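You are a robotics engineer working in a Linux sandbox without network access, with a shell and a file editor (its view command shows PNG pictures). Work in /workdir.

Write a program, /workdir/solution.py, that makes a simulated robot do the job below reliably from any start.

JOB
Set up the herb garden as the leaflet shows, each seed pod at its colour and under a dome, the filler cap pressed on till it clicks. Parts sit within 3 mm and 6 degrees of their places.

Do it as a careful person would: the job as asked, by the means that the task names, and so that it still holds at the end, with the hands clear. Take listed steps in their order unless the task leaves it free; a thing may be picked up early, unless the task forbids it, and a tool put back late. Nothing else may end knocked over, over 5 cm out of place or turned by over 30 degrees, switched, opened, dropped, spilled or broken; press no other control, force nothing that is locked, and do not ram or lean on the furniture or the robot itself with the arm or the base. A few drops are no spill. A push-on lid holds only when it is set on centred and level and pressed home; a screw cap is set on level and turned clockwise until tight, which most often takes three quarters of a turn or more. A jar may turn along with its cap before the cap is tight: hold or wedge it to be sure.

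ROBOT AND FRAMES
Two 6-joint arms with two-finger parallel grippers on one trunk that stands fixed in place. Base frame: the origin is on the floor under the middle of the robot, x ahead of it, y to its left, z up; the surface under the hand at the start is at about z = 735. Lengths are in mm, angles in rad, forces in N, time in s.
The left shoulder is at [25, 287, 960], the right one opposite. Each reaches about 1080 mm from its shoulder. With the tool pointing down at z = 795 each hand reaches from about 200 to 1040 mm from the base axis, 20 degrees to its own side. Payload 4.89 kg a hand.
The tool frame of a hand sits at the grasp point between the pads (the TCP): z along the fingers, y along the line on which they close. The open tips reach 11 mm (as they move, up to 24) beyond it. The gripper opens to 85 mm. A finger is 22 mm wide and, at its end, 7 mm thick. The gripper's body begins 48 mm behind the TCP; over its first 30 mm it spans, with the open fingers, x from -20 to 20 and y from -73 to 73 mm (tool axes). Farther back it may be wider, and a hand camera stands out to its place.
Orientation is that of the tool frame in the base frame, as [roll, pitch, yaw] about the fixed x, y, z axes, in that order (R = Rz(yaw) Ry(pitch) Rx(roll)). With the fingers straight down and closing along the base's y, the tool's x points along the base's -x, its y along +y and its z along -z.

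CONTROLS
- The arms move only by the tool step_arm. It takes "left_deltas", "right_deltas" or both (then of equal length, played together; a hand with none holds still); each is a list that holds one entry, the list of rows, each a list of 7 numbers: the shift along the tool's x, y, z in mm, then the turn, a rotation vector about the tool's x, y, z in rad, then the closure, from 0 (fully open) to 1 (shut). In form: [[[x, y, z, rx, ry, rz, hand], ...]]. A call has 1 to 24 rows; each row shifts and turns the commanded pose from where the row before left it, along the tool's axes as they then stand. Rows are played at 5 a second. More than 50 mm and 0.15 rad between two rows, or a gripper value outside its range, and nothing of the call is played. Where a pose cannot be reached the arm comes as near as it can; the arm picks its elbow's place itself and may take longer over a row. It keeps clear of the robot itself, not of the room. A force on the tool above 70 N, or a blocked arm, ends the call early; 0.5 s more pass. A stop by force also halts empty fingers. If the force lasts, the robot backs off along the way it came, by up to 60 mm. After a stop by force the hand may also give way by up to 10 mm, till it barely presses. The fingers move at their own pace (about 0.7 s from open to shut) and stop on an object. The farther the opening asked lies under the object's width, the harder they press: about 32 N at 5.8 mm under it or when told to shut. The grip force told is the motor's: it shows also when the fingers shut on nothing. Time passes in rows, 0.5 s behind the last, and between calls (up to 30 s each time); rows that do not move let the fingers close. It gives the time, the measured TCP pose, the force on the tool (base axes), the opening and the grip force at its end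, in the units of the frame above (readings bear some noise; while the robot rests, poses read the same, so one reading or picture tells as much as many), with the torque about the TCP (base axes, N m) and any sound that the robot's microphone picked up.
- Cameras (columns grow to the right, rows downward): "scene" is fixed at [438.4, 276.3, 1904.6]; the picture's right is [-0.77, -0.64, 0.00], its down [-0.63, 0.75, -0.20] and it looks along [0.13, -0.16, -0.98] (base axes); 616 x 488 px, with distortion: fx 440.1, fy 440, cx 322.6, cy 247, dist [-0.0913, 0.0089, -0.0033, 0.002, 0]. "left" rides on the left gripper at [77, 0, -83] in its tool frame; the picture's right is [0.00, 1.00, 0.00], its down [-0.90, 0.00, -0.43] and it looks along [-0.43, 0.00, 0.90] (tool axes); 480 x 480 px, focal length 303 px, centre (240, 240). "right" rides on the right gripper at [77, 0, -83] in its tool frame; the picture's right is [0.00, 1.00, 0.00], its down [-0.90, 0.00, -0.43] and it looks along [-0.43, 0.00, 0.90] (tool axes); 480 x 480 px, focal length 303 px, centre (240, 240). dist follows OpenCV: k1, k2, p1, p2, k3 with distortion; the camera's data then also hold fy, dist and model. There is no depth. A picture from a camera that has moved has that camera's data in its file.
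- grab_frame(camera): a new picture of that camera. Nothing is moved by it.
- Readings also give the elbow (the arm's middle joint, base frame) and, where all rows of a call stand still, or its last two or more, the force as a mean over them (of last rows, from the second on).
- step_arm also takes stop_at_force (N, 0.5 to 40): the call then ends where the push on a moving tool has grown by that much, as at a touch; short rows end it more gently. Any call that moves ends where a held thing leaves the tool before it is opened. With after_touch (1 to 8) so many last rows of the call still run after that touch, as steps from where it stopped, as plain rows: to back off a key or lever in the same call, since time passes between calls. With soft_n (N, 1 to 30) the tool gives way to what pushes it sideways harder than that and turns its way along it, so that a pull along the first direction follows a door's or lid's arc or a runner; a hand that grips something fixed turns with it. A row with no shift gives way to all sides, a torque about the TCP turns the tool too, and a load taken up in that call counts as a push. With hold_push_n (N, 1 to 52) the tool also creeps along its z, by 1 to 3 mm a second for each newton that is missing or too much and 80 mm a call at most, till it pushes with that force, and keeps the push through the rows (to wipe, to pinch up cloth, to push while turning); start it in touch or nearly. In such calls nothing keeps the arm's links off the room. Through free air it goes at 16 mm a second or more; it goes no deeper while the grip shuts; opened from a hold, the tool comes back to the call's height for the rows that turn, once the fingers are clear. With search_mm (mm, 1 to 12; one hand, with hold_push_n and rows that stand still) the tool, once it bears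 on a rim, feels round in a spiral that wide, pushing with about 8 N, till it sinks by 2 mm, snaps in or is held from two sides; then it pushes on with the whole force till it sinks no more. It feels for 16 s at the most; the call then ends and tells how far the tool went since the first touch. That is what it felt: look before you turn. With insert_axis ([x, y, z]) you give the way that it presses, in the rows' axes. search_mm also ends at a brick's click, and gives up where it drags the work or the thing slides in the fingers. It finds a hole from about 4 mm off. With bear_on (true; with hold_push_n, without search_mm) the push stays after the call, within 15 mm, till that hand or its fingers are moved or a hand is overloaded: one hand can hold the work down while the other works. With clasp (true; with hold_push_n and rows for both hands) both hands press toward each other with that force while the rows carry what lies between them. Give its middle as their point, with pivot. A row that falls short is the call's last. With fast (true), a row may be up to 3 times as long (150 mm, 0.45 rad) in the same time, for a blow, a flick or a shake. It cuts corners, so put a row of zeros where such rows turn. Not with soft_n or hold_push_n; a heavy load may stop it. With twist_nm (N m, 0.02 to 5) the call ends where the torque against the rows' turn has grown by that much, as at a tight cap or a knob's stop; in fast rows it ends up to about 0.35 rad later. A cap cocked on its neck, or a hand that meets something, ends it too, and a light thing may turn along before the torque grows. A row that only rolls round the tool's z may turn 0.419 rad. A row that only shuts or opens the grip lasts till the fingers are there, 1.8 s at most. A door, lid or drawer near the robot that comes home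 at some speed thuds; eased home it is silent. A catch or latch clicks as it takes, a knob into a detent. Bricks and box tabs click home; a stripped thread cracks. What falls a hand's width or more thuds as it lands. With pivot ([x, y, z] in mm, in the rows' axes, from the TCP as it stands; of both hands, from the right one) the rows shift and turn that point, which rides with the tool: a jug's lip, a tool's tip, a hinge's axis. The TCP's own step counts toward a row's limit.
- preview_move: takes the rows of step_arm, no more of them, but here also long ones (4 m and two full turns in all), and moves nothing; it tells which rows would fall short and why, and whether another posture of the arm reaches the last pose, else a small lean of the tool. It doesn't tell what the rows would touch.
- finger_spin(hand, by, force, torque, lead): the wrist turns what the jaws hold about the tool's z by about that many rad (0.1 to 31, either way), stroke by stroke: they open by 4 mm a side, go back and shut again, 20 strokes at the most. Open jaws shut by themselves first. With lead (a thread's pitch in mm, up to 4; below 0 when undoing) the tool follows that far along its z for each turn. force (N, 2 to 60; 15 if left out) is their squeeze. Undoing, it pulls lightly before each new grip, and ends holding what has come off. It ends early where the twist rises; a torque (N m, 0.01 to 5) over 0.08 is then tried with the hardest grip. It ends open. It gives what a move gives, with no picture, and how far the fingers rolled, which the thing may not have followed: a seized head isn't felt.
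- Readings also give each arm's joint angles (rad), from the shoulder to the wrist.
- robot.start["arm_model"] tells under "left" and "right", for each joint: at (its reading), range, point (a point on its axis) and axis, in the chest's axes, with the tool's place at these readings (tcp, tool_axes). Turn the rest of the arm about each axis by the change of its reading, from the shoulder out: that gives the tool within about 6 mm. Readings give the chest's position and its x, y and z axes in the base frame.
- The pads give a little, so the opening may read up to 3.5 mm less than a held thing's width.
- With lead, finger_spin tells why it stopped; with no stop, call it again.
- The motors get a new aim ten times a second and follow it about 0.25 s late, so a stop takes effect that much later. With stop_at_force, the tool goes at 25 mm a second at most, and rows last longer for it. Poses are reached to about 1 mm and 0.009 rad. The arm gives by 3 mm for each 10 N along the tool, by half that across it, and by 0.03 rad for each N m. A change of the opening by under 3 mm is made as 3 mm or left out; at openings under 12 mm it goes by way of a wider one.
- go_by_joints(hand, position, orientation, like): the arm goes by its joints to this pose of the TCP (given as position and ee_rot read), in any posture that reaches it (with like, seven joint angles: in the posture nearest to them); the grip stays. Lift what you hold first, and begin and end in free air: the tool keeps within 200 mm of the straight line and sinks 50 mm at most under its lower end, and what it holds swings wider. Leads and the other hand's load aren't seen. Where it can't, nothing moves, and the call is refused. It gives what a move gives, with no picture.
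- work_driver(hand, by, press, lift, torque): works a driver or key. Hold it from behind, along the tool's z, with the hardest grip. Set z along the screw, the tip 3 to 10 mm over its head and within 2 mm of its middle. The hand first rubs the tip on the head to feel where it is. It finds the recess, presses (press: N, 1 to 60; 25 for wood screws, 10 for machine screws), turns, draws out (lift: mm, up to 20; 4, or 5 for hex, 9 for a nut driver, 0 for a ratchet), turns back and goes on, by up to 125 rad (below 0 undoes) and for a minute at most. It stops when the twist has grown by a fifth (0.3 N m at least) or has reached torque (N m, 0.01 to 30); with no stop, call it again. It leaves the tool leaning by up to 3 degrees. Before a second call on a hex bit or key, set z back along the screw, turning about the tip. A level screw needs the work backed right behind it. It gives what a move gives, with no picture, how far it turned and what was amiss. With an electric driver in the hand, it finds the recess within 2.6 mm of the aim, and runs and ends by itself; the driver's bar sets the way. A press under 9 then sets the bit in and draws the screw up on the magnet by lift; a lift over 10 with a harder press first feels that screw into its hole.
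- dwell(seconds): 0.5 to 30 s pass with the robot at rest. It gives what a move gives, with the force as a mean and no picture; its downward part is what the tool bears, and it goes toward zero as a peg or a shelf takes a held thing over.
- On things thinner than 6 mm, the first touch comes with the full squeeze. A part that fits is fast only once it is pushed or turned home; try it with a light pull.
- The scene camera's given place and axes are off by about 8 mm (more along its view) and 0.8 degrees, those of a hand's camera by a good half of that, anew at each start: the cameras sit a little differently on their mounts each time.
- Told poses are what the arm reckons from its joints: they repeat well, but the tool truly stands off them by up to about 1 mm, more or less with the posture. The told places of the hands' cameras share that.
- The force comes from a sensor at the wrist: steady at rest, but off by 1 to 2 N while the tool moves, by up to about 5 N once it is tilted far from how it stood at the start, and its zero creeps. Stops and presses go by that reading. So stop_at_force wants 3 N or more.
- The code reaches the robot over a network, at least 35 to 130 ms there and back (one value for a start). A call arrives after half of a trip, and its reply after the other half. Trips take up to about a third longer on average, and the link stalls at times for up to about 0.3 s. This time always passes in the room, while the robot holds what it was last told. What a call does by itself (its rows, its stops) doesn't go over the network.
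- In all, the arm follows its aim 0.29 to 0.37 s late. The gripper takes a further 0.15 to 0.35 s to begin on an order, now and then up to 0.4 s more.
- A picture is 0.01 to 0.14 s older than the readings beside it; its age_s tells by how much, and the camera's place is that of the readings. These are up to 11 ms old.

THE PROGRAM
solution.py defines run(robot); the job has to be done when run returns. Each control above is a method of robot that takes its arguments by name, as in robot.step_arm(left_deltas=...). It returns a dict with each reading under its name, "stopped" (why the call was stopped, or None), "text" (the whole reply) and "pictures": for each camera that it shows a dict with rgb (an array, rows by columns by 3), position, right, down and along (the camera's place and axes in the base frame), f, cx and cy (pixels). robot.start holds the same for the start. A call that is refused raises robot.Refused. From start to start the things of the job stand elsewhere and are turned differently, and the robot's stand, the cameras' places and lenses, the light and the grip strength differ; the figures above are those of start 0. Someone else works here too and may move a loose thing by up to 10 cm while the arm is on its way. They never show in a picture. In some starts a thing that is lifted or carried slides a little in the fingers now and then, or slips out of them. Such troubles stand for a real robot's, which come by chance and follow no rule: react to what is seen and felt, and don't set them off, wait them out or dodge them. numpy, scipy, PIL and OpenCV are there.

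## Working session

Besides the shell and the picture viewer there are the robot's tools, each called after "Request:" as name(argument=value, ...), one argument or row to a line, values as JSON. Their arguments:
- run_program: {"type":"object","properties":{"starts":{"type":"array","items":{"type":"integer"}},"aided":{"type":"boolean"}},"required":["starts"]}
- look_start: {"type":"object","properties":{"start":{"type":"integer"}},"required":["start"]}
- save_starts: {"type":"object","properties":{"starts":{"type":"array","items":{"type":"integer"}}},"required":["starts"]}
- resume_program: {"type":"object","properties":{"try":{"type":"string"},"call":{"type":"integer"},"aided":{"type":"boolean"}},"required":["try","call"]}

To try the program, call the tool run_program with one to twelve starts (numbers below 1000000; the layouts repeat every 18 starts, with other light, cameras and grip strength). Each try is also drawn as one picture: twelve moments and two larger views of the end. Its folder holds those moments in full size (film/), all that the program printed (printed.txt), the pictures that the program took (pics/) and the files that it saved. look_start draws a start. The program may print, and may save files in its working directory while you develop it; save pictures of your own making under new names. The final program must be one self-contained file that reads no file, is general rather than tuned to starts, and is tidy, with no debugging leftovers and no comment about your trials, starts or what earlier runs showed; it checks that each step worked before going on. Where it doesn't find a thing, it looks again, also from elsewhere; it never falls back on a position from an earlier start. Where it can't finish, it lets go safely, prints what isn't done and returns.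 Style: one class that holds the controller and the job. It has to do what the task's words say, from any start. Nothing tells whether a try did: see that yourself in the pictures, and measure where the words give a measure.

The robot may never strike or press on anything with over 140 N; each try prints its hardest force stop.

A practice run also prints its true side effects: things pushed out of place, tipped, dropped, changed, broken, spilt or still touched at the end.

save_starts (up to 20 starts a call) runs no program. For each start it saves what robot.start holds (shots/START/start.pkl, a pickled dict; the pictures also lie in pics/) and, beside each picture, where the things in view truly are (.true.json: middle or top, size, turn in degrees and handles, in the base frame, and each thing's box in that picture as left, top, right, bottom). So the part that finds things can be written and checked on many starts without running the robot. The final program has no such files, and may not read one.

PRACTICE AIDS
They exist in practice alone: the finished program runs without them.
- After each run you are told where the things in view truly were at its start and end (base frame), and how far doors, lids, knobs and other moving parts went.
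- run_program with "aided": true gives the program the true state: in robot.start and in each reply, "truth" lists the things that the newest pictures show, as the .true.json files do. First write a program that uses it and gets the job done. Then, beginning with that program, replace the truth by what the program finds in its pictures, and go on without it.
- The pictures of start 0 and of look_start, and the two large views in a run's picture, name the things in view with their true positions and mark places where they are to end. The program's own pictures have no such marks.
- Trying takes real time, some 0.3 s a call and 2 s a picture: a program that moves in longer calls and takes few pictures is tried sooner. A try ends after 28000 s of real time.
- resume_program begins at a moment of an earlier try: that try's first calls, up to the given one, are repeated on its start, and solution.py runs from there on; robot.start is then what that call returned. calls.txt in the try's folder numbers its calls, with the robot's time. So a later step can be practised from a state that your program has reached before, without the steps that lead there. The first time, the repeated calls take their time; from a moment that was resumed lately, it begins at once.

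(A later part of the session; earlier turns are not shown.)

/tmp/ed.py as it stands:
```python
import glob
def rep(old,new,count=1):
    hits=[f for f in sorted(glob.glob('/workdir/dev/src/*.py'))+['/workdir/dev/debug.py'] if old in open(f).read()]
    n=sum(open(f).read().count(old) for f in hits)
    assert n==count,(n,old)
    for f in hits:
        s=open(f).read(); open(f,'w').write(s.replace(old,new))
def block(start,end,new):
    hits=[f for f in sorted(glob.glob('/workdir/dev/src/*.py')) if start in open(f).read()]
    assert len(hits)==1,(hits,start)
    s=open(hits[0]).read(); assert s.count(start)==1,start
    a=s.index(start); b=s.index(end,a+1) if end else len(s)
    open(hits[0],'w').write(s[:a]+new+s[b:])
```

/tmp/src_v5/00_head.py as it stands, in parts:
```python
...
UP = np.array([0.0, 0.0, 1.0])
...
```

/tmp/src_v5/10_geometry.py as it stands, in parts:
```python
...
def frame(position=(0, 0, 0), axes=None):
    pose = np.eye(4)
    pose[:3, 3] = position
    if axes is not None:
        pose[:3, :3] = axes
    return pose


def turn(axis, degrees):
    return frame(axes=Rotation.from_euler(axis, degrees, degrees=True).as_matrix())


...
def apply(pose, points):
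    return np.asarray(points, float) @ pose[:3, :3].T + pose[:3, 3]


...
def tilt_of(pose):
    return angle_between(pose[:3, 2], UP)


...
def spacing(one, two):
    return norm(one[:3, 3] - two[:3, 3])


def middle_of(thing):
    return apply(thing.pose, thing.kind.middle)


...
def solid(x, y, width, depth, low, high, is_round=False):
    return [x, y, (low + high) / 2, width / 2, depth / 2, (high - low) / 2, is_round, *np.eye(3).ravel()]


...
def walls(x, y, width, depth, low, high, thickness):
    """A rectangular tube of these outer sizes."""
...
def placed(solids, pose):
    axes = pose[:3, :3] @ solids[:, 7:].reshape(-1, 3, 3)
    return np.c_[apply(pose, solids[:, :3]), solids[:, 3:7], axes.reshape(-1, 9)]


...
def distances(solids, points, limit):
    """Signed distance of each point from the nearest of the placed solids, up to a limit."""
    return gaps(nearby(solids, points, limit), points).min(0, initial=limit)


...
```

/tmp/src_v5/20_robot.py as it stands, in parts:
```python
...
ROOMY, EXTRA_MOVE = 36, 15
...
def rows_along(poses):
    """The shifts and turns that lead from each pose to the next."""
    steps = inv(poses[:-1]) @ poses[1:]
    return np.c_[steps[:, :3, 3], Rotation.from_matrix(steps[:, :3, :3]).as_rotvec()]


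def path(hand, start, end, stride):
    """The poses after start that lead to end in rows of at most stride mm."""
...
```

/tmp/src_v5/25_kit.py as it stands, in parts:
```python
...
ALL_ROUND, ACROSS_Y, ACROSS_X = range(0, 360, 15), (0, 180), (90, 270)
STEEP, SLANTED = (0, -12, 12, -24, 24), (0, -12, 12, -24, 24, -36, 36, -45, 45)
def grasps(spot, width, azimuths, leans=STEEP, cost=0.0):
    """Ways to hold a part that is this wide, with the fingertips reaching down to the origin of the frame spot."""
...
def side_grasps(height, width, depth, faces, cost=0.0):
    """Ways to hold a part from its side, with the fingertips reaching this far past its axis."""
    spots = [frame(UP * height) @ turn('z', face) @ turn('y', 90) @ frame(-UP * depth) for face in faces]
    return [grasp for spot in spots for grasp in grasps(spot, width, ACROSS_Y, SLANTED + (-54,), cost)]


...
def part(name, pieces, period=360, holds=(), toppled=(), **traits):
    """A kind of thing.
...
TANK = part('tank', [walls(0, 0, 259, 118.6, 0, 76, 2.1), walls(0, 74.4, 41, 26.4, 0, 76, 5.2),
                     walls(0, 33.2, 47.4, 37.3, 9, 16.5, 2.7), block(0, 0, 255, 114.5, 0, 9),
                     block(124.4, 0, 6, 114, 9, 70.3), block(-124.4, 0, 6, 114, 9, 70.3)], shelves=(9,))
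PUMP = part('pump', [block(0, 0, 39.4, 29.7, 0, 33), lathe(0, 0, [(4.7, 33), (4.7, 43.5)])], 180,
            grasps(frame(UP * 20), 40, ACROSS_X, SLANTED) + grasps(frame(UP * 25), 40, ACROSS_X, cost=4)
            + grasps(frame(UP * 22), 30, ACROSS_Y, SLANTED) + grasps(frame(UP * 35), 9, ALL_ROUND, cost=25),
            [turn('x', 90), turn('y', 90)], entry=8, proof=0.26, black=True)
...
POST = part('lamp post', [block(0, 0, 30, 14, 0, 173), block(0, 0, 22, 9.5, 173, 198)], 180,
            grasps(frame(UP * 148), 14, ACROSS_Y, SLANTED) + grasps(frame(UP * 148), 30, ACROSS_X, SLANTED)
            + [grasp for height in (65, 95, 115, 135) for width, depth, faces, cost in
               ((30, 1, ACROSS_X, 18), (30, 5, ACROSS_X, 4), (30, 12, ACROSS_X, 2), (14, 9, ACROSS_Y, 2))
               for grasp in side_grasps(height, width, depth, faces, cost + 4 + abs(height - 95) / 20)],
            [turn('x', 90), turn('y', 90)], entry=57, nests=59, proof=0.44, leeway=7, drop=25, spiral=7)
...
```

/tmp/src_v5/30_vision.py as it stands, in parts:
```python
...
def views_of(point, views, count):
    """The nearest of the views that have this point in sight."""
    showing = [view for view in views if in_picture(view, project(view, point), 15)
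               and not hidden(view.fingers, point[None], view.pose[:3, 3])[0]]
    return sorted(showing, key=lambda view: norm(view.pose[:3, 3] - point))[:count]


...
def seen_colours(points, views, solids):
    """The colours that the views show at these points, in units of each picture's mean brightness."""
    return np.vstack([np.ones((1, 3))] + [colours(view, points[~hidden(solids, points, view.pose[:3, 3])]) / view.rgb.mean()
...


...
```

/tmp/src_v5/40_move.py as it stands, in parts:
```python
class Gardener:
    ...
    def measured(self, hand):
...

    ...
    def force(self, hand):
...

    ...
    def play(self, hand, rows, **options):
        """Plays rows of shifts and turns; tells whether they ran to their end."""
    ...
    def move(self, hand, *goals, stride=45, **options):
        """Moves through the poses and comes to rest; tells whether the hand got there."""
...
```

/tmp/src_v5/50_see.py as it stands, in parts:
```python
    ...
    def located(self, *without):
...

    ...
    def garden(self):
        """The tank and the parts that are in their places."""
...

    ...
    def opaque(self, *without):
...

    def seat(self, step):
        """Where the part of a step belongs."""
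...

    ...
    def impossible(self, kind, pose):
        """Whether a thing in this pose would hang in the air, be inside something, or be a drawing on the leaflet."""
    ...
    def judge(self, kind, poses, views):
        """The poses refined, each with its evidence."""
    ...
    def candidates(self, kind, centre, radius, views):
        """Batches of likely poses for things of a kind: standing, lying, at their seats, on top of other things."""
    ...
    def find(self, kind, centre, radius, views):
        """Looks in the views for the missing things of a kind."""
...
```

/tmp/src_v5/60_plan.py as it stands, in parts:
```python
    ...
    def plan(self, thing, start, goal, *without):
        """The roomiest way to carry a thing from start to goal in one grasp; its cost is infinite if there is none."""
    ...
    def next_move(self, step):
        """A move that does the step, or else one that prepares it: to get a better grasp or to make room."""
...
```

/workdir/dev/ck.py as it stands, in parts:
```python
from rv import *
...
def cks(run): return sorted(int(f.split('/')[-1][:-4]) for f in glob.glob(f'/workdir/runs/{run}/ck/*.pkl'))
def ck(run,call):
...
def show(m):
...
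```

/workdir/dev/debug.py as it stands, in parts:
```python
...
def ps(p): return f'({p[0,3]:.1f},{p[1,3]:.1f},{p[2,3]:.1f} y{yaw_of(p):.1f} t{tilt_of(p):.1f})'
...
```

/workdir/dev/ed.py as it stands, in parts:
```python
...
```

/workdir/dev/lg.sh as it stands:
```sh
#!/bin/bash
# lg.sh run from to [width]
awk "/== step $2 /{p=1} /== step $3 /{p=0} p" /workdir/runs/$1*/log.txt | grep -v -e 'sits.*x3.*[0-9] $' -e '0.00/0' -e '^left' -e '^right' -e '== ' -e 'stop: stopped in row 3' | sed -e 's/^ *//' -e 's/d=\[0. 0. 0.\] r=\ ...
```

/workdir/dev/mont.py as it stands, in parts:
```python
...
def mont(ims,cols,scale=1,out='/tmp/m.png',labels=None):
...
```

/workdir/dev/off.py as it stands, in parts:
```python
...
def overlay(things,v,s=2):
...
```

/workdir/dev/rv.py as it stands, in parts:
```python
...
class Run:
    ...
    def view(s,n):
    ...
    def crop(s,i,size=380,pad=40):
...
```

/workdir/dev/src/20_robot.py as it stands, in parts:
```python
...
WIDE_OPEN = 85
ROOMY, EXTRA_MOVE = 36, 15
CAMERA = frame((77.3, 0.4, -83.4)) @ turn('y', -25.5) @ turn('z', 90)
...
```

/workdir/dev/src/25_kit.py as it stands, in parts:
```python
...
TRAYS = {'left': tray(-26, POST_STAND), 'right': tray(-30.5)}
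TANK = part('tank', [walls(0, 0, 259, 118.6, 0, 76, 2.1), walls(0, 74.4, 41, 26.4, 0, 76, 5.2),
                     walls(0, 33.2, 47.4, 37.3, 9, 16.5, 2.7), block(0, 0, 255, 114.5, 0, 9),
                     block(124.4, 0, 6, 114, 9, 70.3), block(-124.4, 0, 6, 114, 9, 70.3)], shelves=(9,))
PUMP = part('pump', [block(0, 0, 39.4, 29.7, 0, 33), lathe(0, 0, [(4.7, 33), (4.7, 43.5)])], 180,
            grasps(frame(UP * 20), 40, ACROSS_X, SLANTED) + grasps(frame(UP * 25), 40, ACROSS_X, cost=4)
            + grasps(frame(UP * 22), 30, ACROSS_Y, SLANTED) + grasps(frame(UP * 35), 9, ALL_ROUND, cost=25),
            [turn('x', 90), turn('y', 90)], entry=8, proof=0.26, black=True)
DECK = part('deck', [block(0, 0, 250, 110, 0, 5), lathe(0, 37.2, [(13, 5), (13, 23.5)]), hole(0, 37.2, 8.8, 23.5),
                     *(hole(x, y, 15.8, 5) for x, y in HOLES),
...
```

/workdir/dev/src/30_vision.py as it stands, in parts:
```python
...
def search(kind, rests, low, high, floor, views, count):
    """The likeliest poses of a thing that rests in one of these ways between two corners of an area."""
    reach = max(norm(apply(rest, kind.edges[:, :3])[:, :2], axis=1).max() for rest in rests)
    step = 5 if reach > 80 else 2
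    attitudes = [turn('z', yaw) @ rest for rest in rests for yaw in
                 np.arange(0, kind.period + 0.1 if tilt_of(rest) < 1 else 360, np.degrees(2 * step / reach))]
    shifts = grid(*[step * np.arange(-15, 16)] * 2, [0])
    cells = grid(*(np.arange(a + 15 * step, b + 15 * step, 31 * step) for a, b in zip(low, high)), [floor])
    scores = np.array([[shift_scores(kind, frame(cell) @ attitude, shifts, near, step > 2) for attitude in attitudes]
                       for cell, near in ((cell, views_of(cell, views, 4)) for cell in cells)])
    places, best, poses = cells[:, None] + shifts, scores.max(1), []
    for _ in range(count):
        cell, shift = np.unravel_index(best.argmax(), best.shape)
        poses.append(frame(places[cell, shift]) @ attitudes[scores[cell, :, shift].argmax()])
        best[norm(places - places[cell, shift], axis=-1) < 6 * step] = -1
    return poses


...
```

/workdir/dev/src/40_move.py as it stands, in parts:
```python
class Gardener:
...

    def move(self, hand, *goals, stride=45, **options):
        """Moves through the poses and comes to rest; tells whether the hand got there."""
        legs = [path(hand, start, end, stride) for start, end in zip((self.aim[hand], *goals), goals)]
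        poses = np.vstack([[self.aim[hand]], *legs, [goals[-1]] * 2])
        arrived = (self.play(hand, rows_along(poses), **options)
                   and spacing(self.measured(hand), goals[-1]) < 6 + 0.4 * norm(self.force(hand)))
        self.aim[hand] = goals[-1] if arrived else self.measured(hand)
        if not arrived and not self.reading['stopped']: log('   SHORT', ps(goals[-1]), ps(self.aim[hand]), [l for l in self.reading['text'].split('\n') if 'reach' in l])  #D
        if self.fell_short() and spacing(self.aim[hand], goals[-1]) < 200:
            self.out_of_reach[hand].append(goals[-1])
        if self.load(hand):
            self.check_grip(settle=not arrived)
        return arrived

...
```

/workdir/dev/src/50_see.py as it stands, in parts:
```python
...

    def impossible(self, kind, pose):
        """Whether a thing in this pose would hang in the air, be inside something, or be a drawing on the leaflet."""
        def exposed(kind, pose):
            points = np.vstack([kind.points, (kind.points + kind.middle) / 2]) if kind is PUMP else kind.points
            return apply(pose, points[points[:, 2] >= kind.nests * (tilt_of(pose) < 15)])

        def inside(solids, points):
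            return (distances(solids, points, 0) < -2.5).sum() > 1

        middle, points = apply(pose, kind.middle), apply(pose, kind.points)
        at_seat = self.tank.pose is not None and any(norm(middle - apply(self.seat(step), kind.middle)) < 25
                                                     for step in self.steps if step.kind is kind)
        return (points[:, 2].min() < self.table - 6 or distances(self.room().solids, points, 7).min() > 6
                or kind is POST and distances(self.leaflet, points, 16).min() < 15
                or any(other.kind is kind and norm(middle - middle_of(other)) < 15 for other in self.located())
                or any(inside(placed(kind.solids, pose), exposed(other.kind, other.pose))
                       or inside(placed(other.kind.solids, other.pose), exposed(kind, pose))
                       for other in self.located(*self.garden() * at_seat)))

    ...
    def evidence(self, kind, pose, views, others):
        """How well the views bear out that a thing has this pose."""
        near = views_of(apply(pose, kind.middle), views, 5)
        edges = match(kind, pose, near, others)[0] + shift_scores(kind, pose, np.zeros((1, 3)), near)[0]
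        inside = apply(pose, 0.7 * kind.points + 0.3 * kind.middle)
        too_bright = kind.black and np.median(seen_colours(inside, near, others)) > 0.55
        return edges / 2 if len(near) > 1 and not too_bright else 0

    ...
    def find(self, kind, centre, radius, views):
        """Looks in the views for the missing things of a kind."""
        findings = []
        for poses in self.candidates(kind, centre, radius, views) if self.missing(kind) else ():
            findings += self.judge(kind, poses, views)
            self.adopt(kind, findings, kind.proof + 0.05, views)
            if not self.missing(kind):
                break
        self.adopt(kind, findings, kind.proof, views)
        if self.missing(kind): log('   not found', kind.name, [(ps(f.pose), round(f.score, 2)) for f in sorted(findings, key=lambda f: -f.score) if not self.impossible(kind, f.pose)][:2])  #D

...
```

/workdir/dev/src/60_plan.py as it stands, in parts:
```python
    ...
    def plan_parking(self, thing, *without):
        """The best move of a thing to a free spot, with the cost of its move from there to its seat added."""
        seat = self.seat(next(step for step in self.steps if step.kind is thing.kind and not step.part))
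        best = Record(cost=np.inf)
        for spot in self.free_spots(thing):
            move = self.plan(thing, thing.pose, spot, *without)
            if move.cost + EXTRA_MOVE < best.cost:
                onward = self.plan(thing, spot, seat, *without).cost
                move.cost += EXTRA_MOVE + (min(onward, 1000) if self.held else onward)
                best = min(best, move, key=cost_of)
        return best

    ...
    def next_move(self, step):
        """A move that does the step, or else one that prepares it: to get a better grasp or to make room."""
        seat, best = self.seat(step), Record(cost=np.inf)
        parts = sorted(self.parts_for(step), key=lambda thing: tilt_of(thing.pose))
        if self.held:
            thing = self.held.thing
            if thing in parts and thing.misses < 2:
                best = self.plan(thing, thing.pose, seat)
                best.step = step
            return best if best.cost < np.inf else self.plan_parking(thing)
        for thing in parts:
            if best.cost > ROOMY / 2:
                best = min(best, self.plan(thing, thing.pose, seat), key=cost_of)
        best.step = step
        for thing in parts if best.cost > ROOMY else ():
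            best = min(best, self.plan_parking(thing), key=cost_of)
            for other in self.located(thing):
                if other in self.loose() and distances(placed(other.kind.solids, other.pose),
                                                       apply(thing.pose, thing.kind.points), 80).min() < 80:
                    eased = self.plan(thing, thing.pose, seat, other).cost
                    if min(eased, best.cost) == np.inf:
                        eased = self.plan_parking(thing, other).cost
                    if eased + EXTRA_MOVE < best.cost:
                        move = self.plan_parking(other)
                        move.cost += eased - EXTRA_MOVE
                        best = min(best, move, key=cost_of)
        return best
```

```bash
cd /workdir/dev && cat rv.py && cat > /tmp/e.py <<'EOF'
import sys; sys.path.insert(0,'/workdir/dev')
from ed import *
rep('''        poses.append(frame(places[cell, shift]) @ attitudes[scores[cell, :, shift].argmax()])
''','''        attitude = attitudes[scores[cell, :, shift].argmax()]
        # A large thing's outline hardly tells its front from its back.
        poses += [frame(places[cell, shift]) @ turn('z', yaw) @ attitude for yaw in ((0, 180) if step > 2 else [0])]
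''')
EOF
python /tmp/e.py; cat > /tmp/a.py <<'EOF'
import sys; sys.path.insert(0,'/workdir/dev')
from ck import *
off.log=print
R=Run('018_start26')
print(cks('018_start26')[:4])
G=ck('018_start26',cks('018_start26')[1])
views=[R.view(n) for n in range(14)]
for v in views: v.pose=v.told@G.mount[v.hand]
print(ps(G.tank.pose))
for t in G.things[2:]: t.pose=None
G.find(TANK,G.tank.last_seen,150,views)
EOF
python /tmp/a.py
```

```text
from off import *
KN={**TRAYS,**{k.name:k for k in(TANK,PUMP,DECK,CAP,POT,POD,DOME,POST,HOOD)}}
class Run:
    def __init__(s,name):
        s.d=glob.glob(f'/workdir/runs/{name}*')[0]; s.meta,s.fits=pickle.load(open(s.d+'/meta.pkl','rb'))
    def view(s,n):
        m=s.meta[n]; v=view_of(dict(m,rgb=cv2.imread(f'{s.d}/v/{n}.png')[...,::-1]),85); v.hand=m['hand']; v.fingers=m['fingers']; v.pose=v.told@m['mount']; v.n=n; v.tool=v.told@inv(CAMERA); return v
    def raw(s,n): return gam(cv2.imread(f'{s.d}/v/{n}.png')[::-1,::-1,::-1])
    def crop(s,i,size=380,pad=40):
        f=s.fits[i]; return crop(KN[f['kind']],f['pose'],s.view(f['view']),size,f['others'],pad)
if __name__=='__main__':
    R=Run(sys.argv[1]); a=sys.argv[3:]
    mont([cv2.resize(R.raw(int(x[1:])),(400,400),interpolation=cv2.INTER_AREA) if x[0]=='v' else R.crop(int(x),400) for x in a],int(sys.argv[2]),labels=a)
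def recal(R,ns):
    V=[R.view(n) for n in ns]; M={h:calibrate([v for v in V if v.hand==h])[0] for h in HANDS}
    for m in R.meta: m['mount']=M[m['hand']]
[0, 32, 39, 47]
(357.8,144.4,734.9 y78.4 t0.0)
   found tank (357.8,144.4,734.8 y-101.6 t0.0) 0.61
```

```bash
cd /workdir/dev && ./lg.sh 018_start27 0 1 150 | head -60; python rv.py 018_start27 3 v17 v18 v19 v20 v21 v22
```

```text
pads [-1.18 3.27 -3.1 ] [ 0.9 84. ]
mount [-4.7 -0.85 1.11] 952
pads [-2.24 0.38 9.5 ] [ 0.92 84. ]
mount [ 2.78 -0.58 -1.25] 812
found tray (597.0,359.3,735.4 y-83.5 t0.0) 0.62
found tray (598.5,-266.1,735.3 y-84.9 t0.0) 0.74
found tank (608.4,44.9,735.6 y-84.0 t0.0) 0.62
found deck (688.2,369.2,739.4 y-83.6 t0.0) 0.49
found lamp hood (737.7,-253.9,739.3 y-85.0 t0.0) 0.79
found net pot (565.6,408.6,739.4 y-1.7 t0.0) 0.8
found net pot (571.3,356.3,739.4 y0.2 t0.0) 0.79
found net pot (583.2,251.6,739.4 y0.9 t0.0) 0.78
found net pot (471.0,226.7,739.4 y-2.5 t0.0) 0.75
found net pot (440.2,464.0,739.4 y-0.4 t0.0) 0.73
found seed pod (665.5,-414.4,735.0 y-0.4 t0.0) 0.72
found seed pod (599.4,-278.1,739.3 y-0.4 t0.0) 0.7
found seed pod (563.6,-216.3,739.3 y0.1 t0.0) 0.66
found seed pod (559.0,-163.7,739.3 y2.1 t0.0) 0.6
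found seed pod (572.9,-321.4,739.3 y0.5 t0.0) 0.59
found filler cap (472.9,295.0,739.4 y1.0 t0.0) 0.79
found dome (497.6,-168.3,739.3 y-0.8 t0.0) 0.58
found dome (466.6,-226.3,739.3 y0.6 t0.0) 0.53
found dome (516.7,-380.1,739.3 y-1.7 t0.0) 0.53
found dome (474.4,-328.5,739.3 y1.5 t0.0) 0.52
found dome (506.8,-275.3,739.3 y-2.2 t0.0) 0.49
found lamp post (491.1,451.6,767.4 y137.0 t95.5) 0.62
found pump (517.0,337.1,739.4 y93.6 t0.0) 0.38
plan pump(517.0,337.1,739.4 y93.6 t0.0) left c3 (0,2) w40 o56/56 lean 0/0
register v16 0.50/1975 d=[ 0.5 -0.6 0.1] yaw 0.25
plan pump(517.0,337.1,739.4 y93.6 t0.0) left c3 (0,2) w40 o56/56 lean 0/0
confirm#0 pump v17 0.38/143 d=[ 0.7 -0.2 -0. ] r=[0. 0. 0.6] TRUE d=[-0.7 0.1 0.2] t0
grip True 40.1 41.2 [ 0.1 0.4 -0.1]
hold 0.55 gain 0.00 moved 0.0 d=[-0. -0. 0.] r=[-0. -0. 0.]
held#1 pump v18 0.21/123 TRUE d=[-0.8 0.2 0.2] t0
stop: stopped in row 16 (left hand): the held thing left the tool; the commanded pose is now the measured one [-0.4 0.1 -0.3]
LOST pump (641.9,48.5,768.8 y96.2 t0.1)
MISHAP the pump slipped out of the fingers
found pump (628.4,50.6,751.9 y93.3 t100.0) 0.35
no plan
LOST pump (628.4,50.6,751.9 y93.3 t100.0)
MISHAP there is no way to bring the pump to its place
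found pump (634.1,66.8,747.5 y5.9 t94.9) 0.32
no plan
LOST pump (634.1,66.8,747.5 y5.9 t94.9)
MISHAP there is no way to bring the pump to its place
found pump (663.7,58.5,745.5 y-80.2 t86.9) 0.31
no plan
LOST pump (663.7,58.5,745.5 y-80.2 t86.9)
MISHAP there is no way to bring the pump to its place
found pump (627.6,50.4,752.9 y95.0 t99.0) 0.34
no plan
LOST pump (627.6,50.4,752.9 y95.0 t99.0)
MISHAP there is no way to bring the pump to its place
found pump (624.3,48.0,751.8 y101.5 t88.0) 0.29
no plan
LOST pump (624.3,48.0,751.8 y101.5 t88.0)
MISHAP there is no way to bring the pump to its place
END calls 99 real=613 cpu=134
```

View /tmp/m.png

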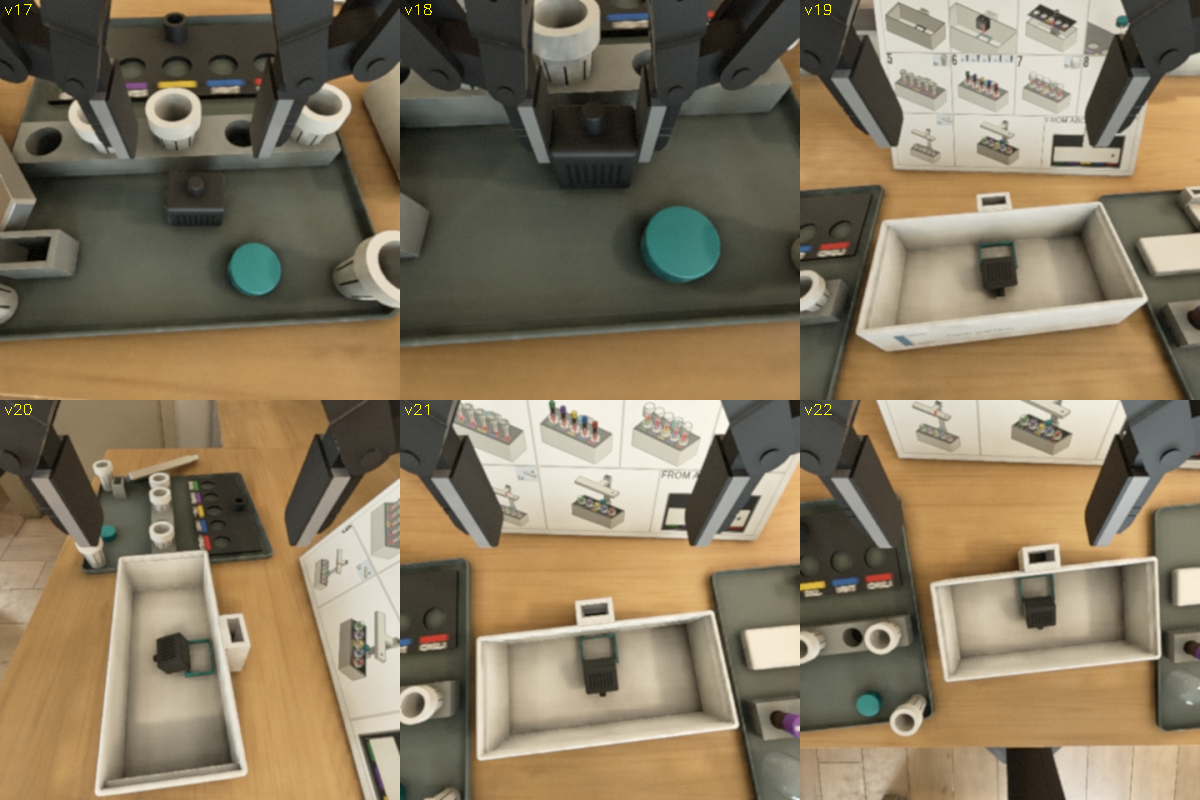

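```bash
cd /workdir/dev && cat > /tmp/a.py <<'EOF'
import sys; sys.path.insert(0,'/workdir/dev')
from ck import *
off.log=print
R=Run('018_start27')
print(cks('018_start27'))
G=ck('018_start27',48)
pump=G.things[3]; pump.pose=None
for first in (19,24,29):
  views=[R.view(n) for n in range(first,first+5)]
  for i,poses in enumerate(G.candidates(PUMP,pump.last_seen,130,views)):
    F=sorted(G.judge(PUMP,poses,views),key=lambda f:-f.score)
    for f in F[:3]:
        if f.score<.2: continue
        inside=apply(f.pose,0.7*PUMP.points+0.3*PUMP.middle); c=seen_colours(inside,views_of(apply(f.pose,PUMP.middle),views,5),G.opaque())
        print(first,i,ps(f.pose),apply(f.pose,PUMP.middle).round(),round(f.score,2),G.impossible(PUMP,f.pose),np.percentile(c,(50,70,80,90)).round(2))
EOF
python /tmp/a.py
```

```text
[0, 32, 39, 48, 58, 68, 78, 88, 98]
19 0 (610.9,51.6,735.0 y9.2 t0.0) [611.  52. 757.] 0.24 True [0.2  0.22 0.24 0.27]
19 1 (629.9,44.6,760.8 y-90.4 t99.8) [608.  44. 757.] 0.39 True [0.2  0.22 0.24 0.27]
19 1 (613.7,31.4,760.4 y-173.7 t97.1) [611.  53. 758.] 0.36 True [0.2  0.22 0.24 0.28]
19 1 (628.4,50.6,751.9 y93.3 t100.0) [650.  52. 748.] 0.35 False [0.54 0.68 0.77 0.89]
19 3 (609.1,46.1,747.1 y97.1 t0.0) [609.  46. 769.] 0.23 False [0.2  0.22 0.24 0.27]
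19 3 (683.3,48.6,746.3 y98.9 t0.0) [683.  49. 768.] 0.21 False [0.21 0.78 1.21 1.56]
19 4 (628.3,48.2,767.1 y-83.3 t108.9) [608.  46. 760.] 0.48 True [0.2  0.22 0.24 0.27]
24 0 (609.1,46.3,743.9 y96.2 t0.0) [609.  46. 766.] 0.25 False [0.2  0.22 0.24 0.27]
24 0 (681.6,52.4,741.2 y90.6 t0.0) [682.  52. 763.] 0.25 False [0.52 1.04 1.29 1.63]
24 1 (609.8,29.9,764.3 y-94.9 t98.9) [607.  51. 761.] 0.32 True [0.2  0.23 0.25 0.27]
24 1 (634.1,66.8,747.5 y5.9 t94.9) [636.  45. 746.] 0.32 False [0.54 0.73 0.8  0.89]
24 1 (637.4,33.7,747.2 y-174.3 t94.2) [635.  55. 746.] 0.32 True [0.49 0.69 0.78 0.91]
24 3 (608.7,46.0,744.9 y98.7 t0.0) [609.  46. 767.] 0.25 False [0.2  0.22 0.24 0.27]
24 4 (628.0,48.5,766.8 y-82.8 t108.5) [608.  46. 760.] 0.51 True [0.2  0.22 0.24 0.27]
24 4 (623.2,49.7,758.4 y95.2 t93.4) [645.  52. 757.] 0.27 False [0.51 0.72 0.81 0.92]
29 0 (608.5,45.8,741.6 y99.4 t0.0) [608.  46. 763.] 0.25 True [0.21 0.23 0.26 0.29]
29 1 (612.8,26.1,752.7 y-173.7 t91.8) [610.  48. 752.] 0.32 True [0.2  0.23 0.25 0.29]
29 1 (663.7,58.5,745.5 y-80.2 t86.9) [642.  55. 747.] 0.31 False [0.49 0.64 0.74 0.85]
29 1 (609.0,59.4,752.4 y6.8 t90.3) [612.  38. 752.] 0.3 True [0.24 0.29 0.34 0.87]
29 3 (609.4,45.8,744.4 y99.4 t0.0) [609.  46. 766.] 0.25 False [0.21 0.23 0.25 0.28]
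29 3 (681.1,53.7,742.7 y96.8 t0.0) [681.  54. 764.] 0.24 False [0.45 0.72 1.15 1.62]
29 4 (628.1,48.5,766.3 y-83.2 t107.8) [608.  46. 760.] 0.51 True [0.21 0.23 0.25 0.28]
29 4 (628.4,43.5,753.5 y95.2 t96.6) [650.  45. 751.] 0.27 False [0.5  0.63 0.71 0.86]
```

```bash
cd /workdir/dev && cat > /tmp/e.py <<'EOF'
import sys; sys.path.insert(0,'/workdir/dev')
from ed import *
rep('''TANK = part('tank', [walls(0, 0, 259, 118.6, 0, 76, 2.1), walls(0, 74.4, 41, 26.4, 0, 76, 5.2),
                     walls(0, 33.2, 47.4, 37.3, 9, 16.5, 2.7), block(0, 0, 255, 114.5, 0, 9),
''','''TANK_FLOOR = [solid(0, 0, 255, 114.5, 0, 6)], block(0, 0, 255, 114.5, 0, 9)[1]
TANK = part('tank', [walls(0, 0, 259, 118.6, 0, 76, 2.1), walls(0, 74.4, 41, 26.4, 0, 76, 5.2),
                     walls(0, 33.2, 47.4, 37.3, 9, 16.5, 2.7), TANK_FLOOR,
''')
rep('''            + grasps(frame(UP * 22), 30, ACROSS_Y, SLANTED) + grasps(frame(UP * 35), 9, ALL_ROUND, cost=25),
''','''            + grasps(frame(UP * 22), 30, ACROSS_Y, SLANTED) + grasps(frame(UP * 35), 9, ALL_ROUND, cost=25)
            + side_grasps(17, 40, 0, ACROSS_X, 4) + side_grasps(17, 30, -3, ACROSS_Y, 4),
''')
rep('''        at_seat = self.tank.pose is not None and any(norm(middle - apply(self.seat(step), kind.middle)) < 25
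                                                     for step in self.steps if step.kind is kind)
''','''        at_seat = self.tank.pose is not None and tilt_of(pose) < 35 and any(
            norm(middle - apply(self.seat(step), kind.middle)) < 25 for step in self.steps if step.kind is kind)
''')
rep("np.median(seen_colours(inside, near, others)) > 0.55","np.percentile(seen_colours(inside, near, others), 70) > 0.58")
rep("ROOMY, EXTRA_MOVE = 36, 15","ROOMY, EXTRA_MOVE, LAST_RESORT = 36, 15, 1000")
rep('''                onward = self.plan(thing, spot, seat, *without).cost
                move.cost += EXTRA_MOVE + (min(onward, 1000) if self.held else onward)
''','''                move.cost += EXTRA_MOVE + min(self.plan(thing, spot, seat, *without).cost, LAST_RESORT)
''')
rep("if min(eased, best.cost) == np.inf:","if min(eased, best.cost) > LAST_RESORT:")
EOF
python /tmp/e.py; cat > /tmp/a.py <<'EOF'
import sys; sys.path.insert(0,'/workdir/dev')
from ck import *
off.log=print
R=Run('018_start27')
for first in (19,24,29):
  G=ck('018_start27',48)
  pump=G.things[3]; pump.pose=None
  views=[R.view(n) for n in range(first,first+5)]
  G.find(PUMP,pump.last_seen,130,views)
  for _ in range(4):
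    m=G.next_move(G.steps[0]); print(show(m))
    if m.cost==np.inf or m.step: break
    m.thing.pose=m.goal
# darkness of true pumps
for d in sorted(glob.glob('/workdir/runs/01[58]_start*')):
    name=d.split('/')[-1]; R=Run(name); G=ck(name,cks(name)[1]); p=G.things[3]
    if p.pose is None: print(name,'none'); continue
    views=[R.view(n) for n in range(14)]
    for v in views: v.pose=v.told@G.mount[v.hand]
    inside=apply(p.pose,0.7*PUMP.points+0.3*PUMP.middle); c=seen_colours(inside,views_of(middle_of(p),views,5),G.opaque(p))
    print(name,np.percentile(c,(50,70,80,90)).round(2))
EOF
python /tmp/a.py
```

```text
Traceback (most recent call last):
  File "/tmp/a.py", line 9, in <module>
    G.find(PUMP,pump.last_seen,130,views)
    ~~~~~~^^^^^^^^^^^^^^^^^^^^^^^^^^^^^^^
  File "/tmp/all.py", line 1131, in find
    self.adopt(kind, findings, kind.proof + 0.05, views)
    ~~~~~~~~~~^^^^^^^^^^^^^^^^^^^^^^^^^^^^^^^^^^^^^^^^^^
  File "/tmp/all.py", line 1117, in adopt
    if found.score > least and self.missing(kind) and not self.impossible(kind, found.pose):
                                                          ~~~~~~~~~~~~~~~^^^^^^^^^^^^^^^^^^
  File "/tmp/all.py", line 1052, in impossible
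    for other in self.located(*self.garden() * at_seat)))
                               ~~~~~~~~~~~~~~^~~~~~~~~
TypeError: can't multiply sequence by non-int of type 'numpy.bool'
```

```bash
cd /workdir/dev && cat > /tmp/e.py <<'EOF'
import sys; sys.path.insert(0,'/workdir/dev')
from ed import *
rep("for other in self.located(*self.garden() * at_seat)))","for other in self.located(*(self.garden() if at_seat else ()))))")
EOF
python /tmp/e.py; python /tmp/a.py
```

```text
   found pump (628.3,48.2,767.4 y-83.3 t109.2) 0.48
plan pump(628.3,48.2,767.4 y-83.3 t109.2) PARK(465.4,115.4,749.9 y-45.0 t90.0) left c47 (1,2) w40 o56/56 lean 7/12
plan pump(465.4,115.4,749.9 y-45.0 t90.0)  left c26 (18,8) w40 o56/56 lean 54/36
   found pump (605.7,62.4,764.0 y116.0 t98.1) 0.28
plan pump(605.7,62.4,764.0 y116.0 t98.1) PARK(434.6,75.4,754.7 y-45.0 t90.0) left c1028 (8,1) w30 o39/46 lean 9/0
plan pump(434.6,75.4,754.7 y-45.0 t90.0) PARK(450.0,80.0,735.0 y45.0 t0.0) left c53 (19,12) w30 o39/46 lean 45/45
plan pump(450.0,80.0,735.0 y45.0 t0.0)  left c3 (1,2) w40 o56/56 lean 0/0
   not found pump [('(609.4,45.9,744.5 y100.1 t0.0)', np.float64(0.25)), ('(608.6,45.9,741.6 y100.1 t0.0)', np.float64(0.25))]
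no plan
015_start15 [0.24 0.29 0.32 0.35]
015_start17 [0.23 0.34 0.39 0.44]
015_start19 [0.23 0.28 0.3  0.34]
015_start21 [0.23 0.33 0.43 0.5 ]
015_start22 [0.3  0.42 0.49 0.56]
015_start24 [0.28 0.39 0.48 0.62]
015_start28 [0.22 0.31 0.37 0.46]
015_start29 [0.23 0.28 0.31 0.35]
018_start17 [0.23 0.33 0.38 0.44]
018_start18 [0.3  0.35 0.39 0.43]
018_start20 [0.31 0.35 0.38 0.43]
018_start23 [0.21 0.24 0.27 0.31]
018_start25 [0.33 0.4  0.45 0.53]
018_start26 [0.17 0.26 0.3  0.34]
018_start27 [0.33 0.38 0.41 0.46]
018_start30 [0.35 0.4  0.43 0.48]
018_start34 [0.28 0.32 0.35 0.38]
018_start39 [0.33 0.45 0.52 0.59]
```

```bash
cd /workdir/dev && cat > /tmp/b.py <<'EOF'
import sys; sys.path.insert(0,'/workdir/dev')
from ck import *
R=Run('018_start27')
for first in (24,29):
  G=ck('018_start27',48)
  pump=G.things[3]; pump.pose=None
  views=[R.view(n) for n in range(first,first+5)]
  F=[f for poses in G.candidates(PUMP,pump.last_seen,130,views) for f in G.judge(PUMP,poses,views)]
  f=max(F,key=lambda f:f.score); print(ps(f.pose),f.score)
  a=distances(placed(PUMP.solids,f.pose),apply(G.tank.pose,TANK.points),0); print(np.sort(a)[:5],TANK.points[np.argsort(a)[:3]])
  P=np.vstack([PUMP.points,(PUMP.points+PUMP.middle)/2])
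  a=distances(placed(TANK.solids,G.tank.pose),apply(f.pose,P),0); print(np.sort(a)[:5],apply(inv(G.tank.pose)@f.pose,P[np.argsort(a)[:3]]))
mont([crop(PUMP,f.pose,v,380,G.opaque(),30) for v in views],3)
EOF
python /tmp/b.py
```

```text
(628.0,48.5,766.8 y-82.8 t108.6) 0.5041561729048922
[-2.6  -2.59 -2.58 -2.56 -2.55] [[-14.58  14.55  16.5 ]
 [-10.94  14.55  16.5 ]
 [ -7.29  14.55  16.5 ]]
[-0.78 -0.73  0.    0.    0.  ] [[-21.78  19.85  15.5 ]
 [-21.73  17.24  14.63]
 [  8.14  -6.43  22.46]]
(628.2,48.6,766.7 y-83.2 t108.3) 0.5056558654362218
[-2.83 -2.81 -2.78 -2.73 -2.69] [[10.94 14.55 16.5 ]
 [14.58 14.55 16.5 ]
 [ 7.29 14.55 16.5 ]]
[-1.05 -0.7   0.    0.    0.  ] [[-22.05  17.5   14.94]
 [-22.07  20.11  15.8 ]
 [  7.82  -6.33  22.3 ]]
```

View /tmp/m.png

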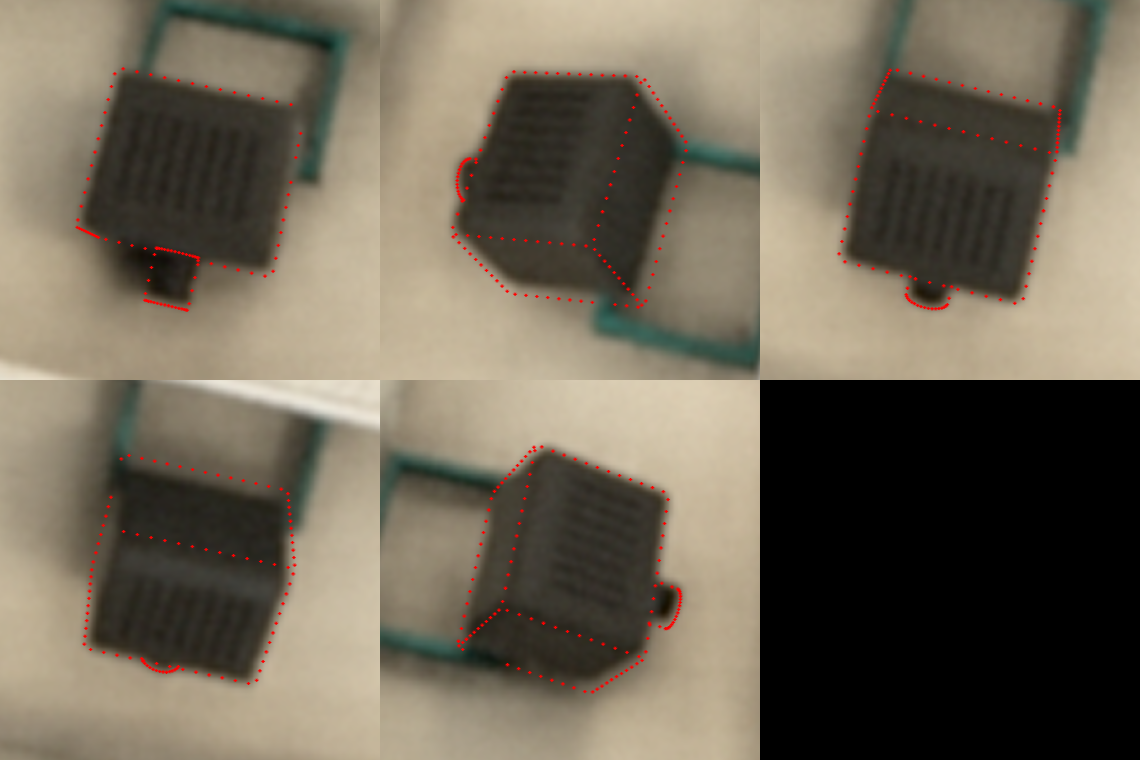

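```bash
cd /workdir/dev && cat > /tmp/e.py <<'EOF'
import sys; sys.path.insert(0,'/workdir/dev')
from ed import *
rep('''    def impossible(self, kind, pose):
        """Whether a thing in this pose would hang in the air, be inside something, or be a drawing on the leaflet."""
''','''    def impossible(self, kind, pose, score):
        """Whether a finding would hang in the air, be inside something, or be a drawing on the leaflet."""
''')
rep('''            return (distances(solids, points, 0) < -2.5).sum() > 1

        middle, points = apply(pose, kind.middle), apply(pose, kind.points)
''','''            return (distances(solids, points, 0) < -overlap).sum() > 1

        middle, points = apply(pose, kind.middle), apply(pose, kind.points)
        overlap = 4.5 if score > kind.proof + 0.15 else 2.5
''')
rep("self.impossible(kind, found.pose)","self.impossible(kind, **vars(found))")
rep("self.impossible(kind, f.pose)","self.impossible(kind, f.pose, f.score)")
rep('''        arrived = (self.play(hand, rows_along(poses), **options)
                   and spacing(self.measured(hand), goals[-1]) < 6 + 0.4 * norm(self.force(hand)))
''','''        arrived = self.play(hand, rows_along(poses), **options) and (
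            self.is_at(hand, goals[-1]) or self.play(hand, np.zeros((5, 6))) and self.is_at(hand, goals[-1]))
''')
rep('''    def move(self, hand, *goals''','''    def is_at(self, hand, pose):
        """Whether a hand has reached a pose, allowing for how far the arm gives."""
        return spacing(self.measured(hand), pose) < 6 + 0.4 * norm(self.force(hand))

    def move(self, hand, *goals''')
EOF
python /tmp/e.py; sed -i '/^# darkness/,$d' /tmp/a.py; python /tmp/a.py; grep -n "impossible" *.py | head; ./lg.sh 018_start18 18 19 130
```

```text
   found pump (628.3,48.2,767.4 y-83.3 t109.2) 0.48
plan pump(628.3,48.2,767.4 y-83.3 t109.2) PARK(465.4,115.4,749.9 y-45.0 t90.0) left c47 (1,2) w40 o56/56 lean 7/12
plan pump(465.4,115.4,749.9 y-45.0 t90.0)  left c26 (18,8) w40 o56/56 lean 54/36
   found pump (628.0,48.5,766.8 y-82.8 t108.6) 0.5
plan pump(628.0,48.5,766.8 y-82.8 t108.6) PARK(465.4,115.4,749.9 y-45.0 t90.0) left c47 (1,2) w40 o56/56 lean 7/12
plan pump(465.4,115.4,749.9 y-45.0 t90.0)  left c26 (18,8) w40 o56/56 lean 54/36
   found pump (628.2,48.6,766.7 y-83.2 t108.3) 0.51
plan pump(628.2,48.6,766.7 y-83.2 t108.3) PARK(465.4,115.4,749.9 y-45.0 t90.0) left c47 (1,2) w40 o56/56 lean 6/12
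plan pump(465.4,115.4,749.9 y-45.0 t90.0)  left c26 (18,8) w40 o56/56 lean 54/36
mc.py:25:    G.tank.pose=p if G.impossible(TANK,q) or distances(G.leaflet,apply(q,TANK.points),40).min()<35 else q
plan lamp post(596.2,477.4,755.8 y-1.4 t94.3) left c33 (13,12) w30 o46/46 lean 49/45
register v127 0.70/3300 d=[-0.5 0.3 -0.8] yaw 0.06
sits#124 seed pod 9 v127x3 0.67/120 d=[0.4 0.9 0. ] y-0.0 t0.0 BAD
sits#125 seed pod 10 v127x3 0.51/96 d=[ 1.5 -0.2 -0. ] y0.0 t0.0 BAD
sits#126 seed pod 11 v127x3 0.67/105 d=[-0.6 0.6 0. ] y0.0 t0.0 BAD
plan lamp post(596.2,477.4,755.8 y-1.4 t94.3) left c33 (13,12) w30 o46/46 lean 49/45
confirm#133 lamp post v128 0.89/57 d=[ 1.1 -0.1 1.3] r=[-0.1 -0. 0.1]
grip True 30.4 36.9 [-0.7 -1.3 -1.5]
hold 0.56 gain 0.22 moved 1.8 d=[-0. -0.1 -0.1] r=[ 0.1 -1. -0.1]
held#134 lamp post v129 0.78/35 
hold 0.44 gain 0.19 moved 2.9 d=[ 2. -0.2 2.1] r=[ 0.1 -0. -0.1]
held#135 lamp post v130 0.63/35 
register v130 0.46/831 d=[-0.2 -0.4 -0.2] yaw 0.01
aim [47.4 -2.68 50.8 ] 30.4
hold 0.44 gain 0.27 moved 9.8 d=[2. 0. 5.7] r=[ 0. 2.9 -0. ]
held#136 lamp post v131 0.71/37 
register v131 0.45/821 d=[-0.2 -0.4 -0.2] yaw 0.01
aim [40.54 -1.21 42.09] 30.4
hold 0.51 gain 0.21 moved 9.3 d=[ 2.9 -0. 6.4] r=[ 0. 2.1 -0. ]
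held#137 lamp post v132 0.71/39 
register v132 0.47/800 d=[-0.1 -0.3 -0.2] yaw 0.01
aim [41.87 -1.28 38.54] 30.4
touch 43.9 [ 0. -0.1] [ 0.5 -1.6 -1.7] 30.4 36.8
touch 43.8 [0. 0.5] [-0.6 -0.6 -2.1] 30.4 37.5
search [-3.9 3. 4.6] [4.6, -2.1, 0.0]
touch 43.3 [-0.1 -0.8] [-0.4 0.3 -2.7] 30.0 37.0
touch 43.3 [-0.3 -0.2] [-0.9 0.2 -2.2] 30.0 37.3
MISHAP the lamp post did not go down into its place
plan lamp post(671.9,76.4,830.5 y170.1 t0.8) left c27 (14,14) w30 o46/46 lean 49/49
register v135 0.72/3366 d=[1. 0.5 1.2] yaw -0.12
sits#147 seed pod 9 v135x3 0.64/114 d=[0.3 1.1 0. ] y-0.0 t0.0 BAD
sits#148 seed pod 10 v135x3 0.55/118 d=[ 1.2 -0.2 0. ] y0.0 t0.0 BAD
sits#149 seed pod 11 v135x3 0.63/108 d=[-0.4 0.7 -0. ] y0.0 t0.0 BAD
plan lamp post(554.1,446.2,943.7 y170.4 t0.8) left c28 (15,14) w30 o46/46 lean 49/49
hold 0.49 gain 0.20 moved 3.0 d=[-1.4 -0. -0.7] r=[ 0. -1. -0.]
held#156 lamp post v136 0.49/39 
register v136 0.42/819 d=[-0.5 0.5 -0.3] yaw 0.01
aim [55.4 -1.75 46.35] 30.0
hold 0.43 gain 0.21 moved 9.3 d=[-5.8 -0. -3.2] r=[ 0. -2.2 -0. ]
held#157 lamp post v137 0.64/37 
register v137 0.43/841 d=[ 0.1 0.3 -0.3] yaw 0.01
aim [56.19 -0.46 44.43] 30.0
hold 0.38 gain 0.31 moved 7.4 d=[ 5. -0.1 4.4] r=[0. 1.1 0. ]
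held#158 lamp post v138 0.68/39 
register v138 0.46/805 d=[-0.1 -0.3 -0.2] yaw 0.01
aim [41.51 -0.26 39.98] 30.0
touch 30.5 [ 0.3 -0.1] [-0.5 -1.3 -2.3] 30.0 36.8
touch 30.0 [-0.1 0.2] [ 0.6 -3.1 -3.8] 30.0 36.5
search [ 0.1 -0.4 -0.7] : it sank and bears ag [0.7, -6.2, -42.8]
touch -13.3 [0.1 0. ] [ 0.3 -0.6 -1.3] 30.4 36.8
sits#159 lamp post 18 v139x1 0.62/110 d=[-0.3 -0.2 0. ] y-0.3 t0.0 
```

```bash
cd /workdir/dev && sed -i 's/G.impossible(TANK,q)/G.impossible(TANK,q,0)/' mc.py && cat > /tmp/b.py <<'EOF'
import sys; sys.path.insert(0,'/workdir/dev')
from ck import *
R=Run('018_start18')
ims=[]
for i in (133,134,135,136,137,158):
    f=R.fits[i]; v=R.view(f['view']); ims.append(cv2.resize(overlay([(POST,f['pose'])],v)[0:700,130:830],(500,500),interpolation=cv2.INTER_AREA))
mont(ims,3)
EOF
python /tmp/b.py
```

```text
(no output)
```

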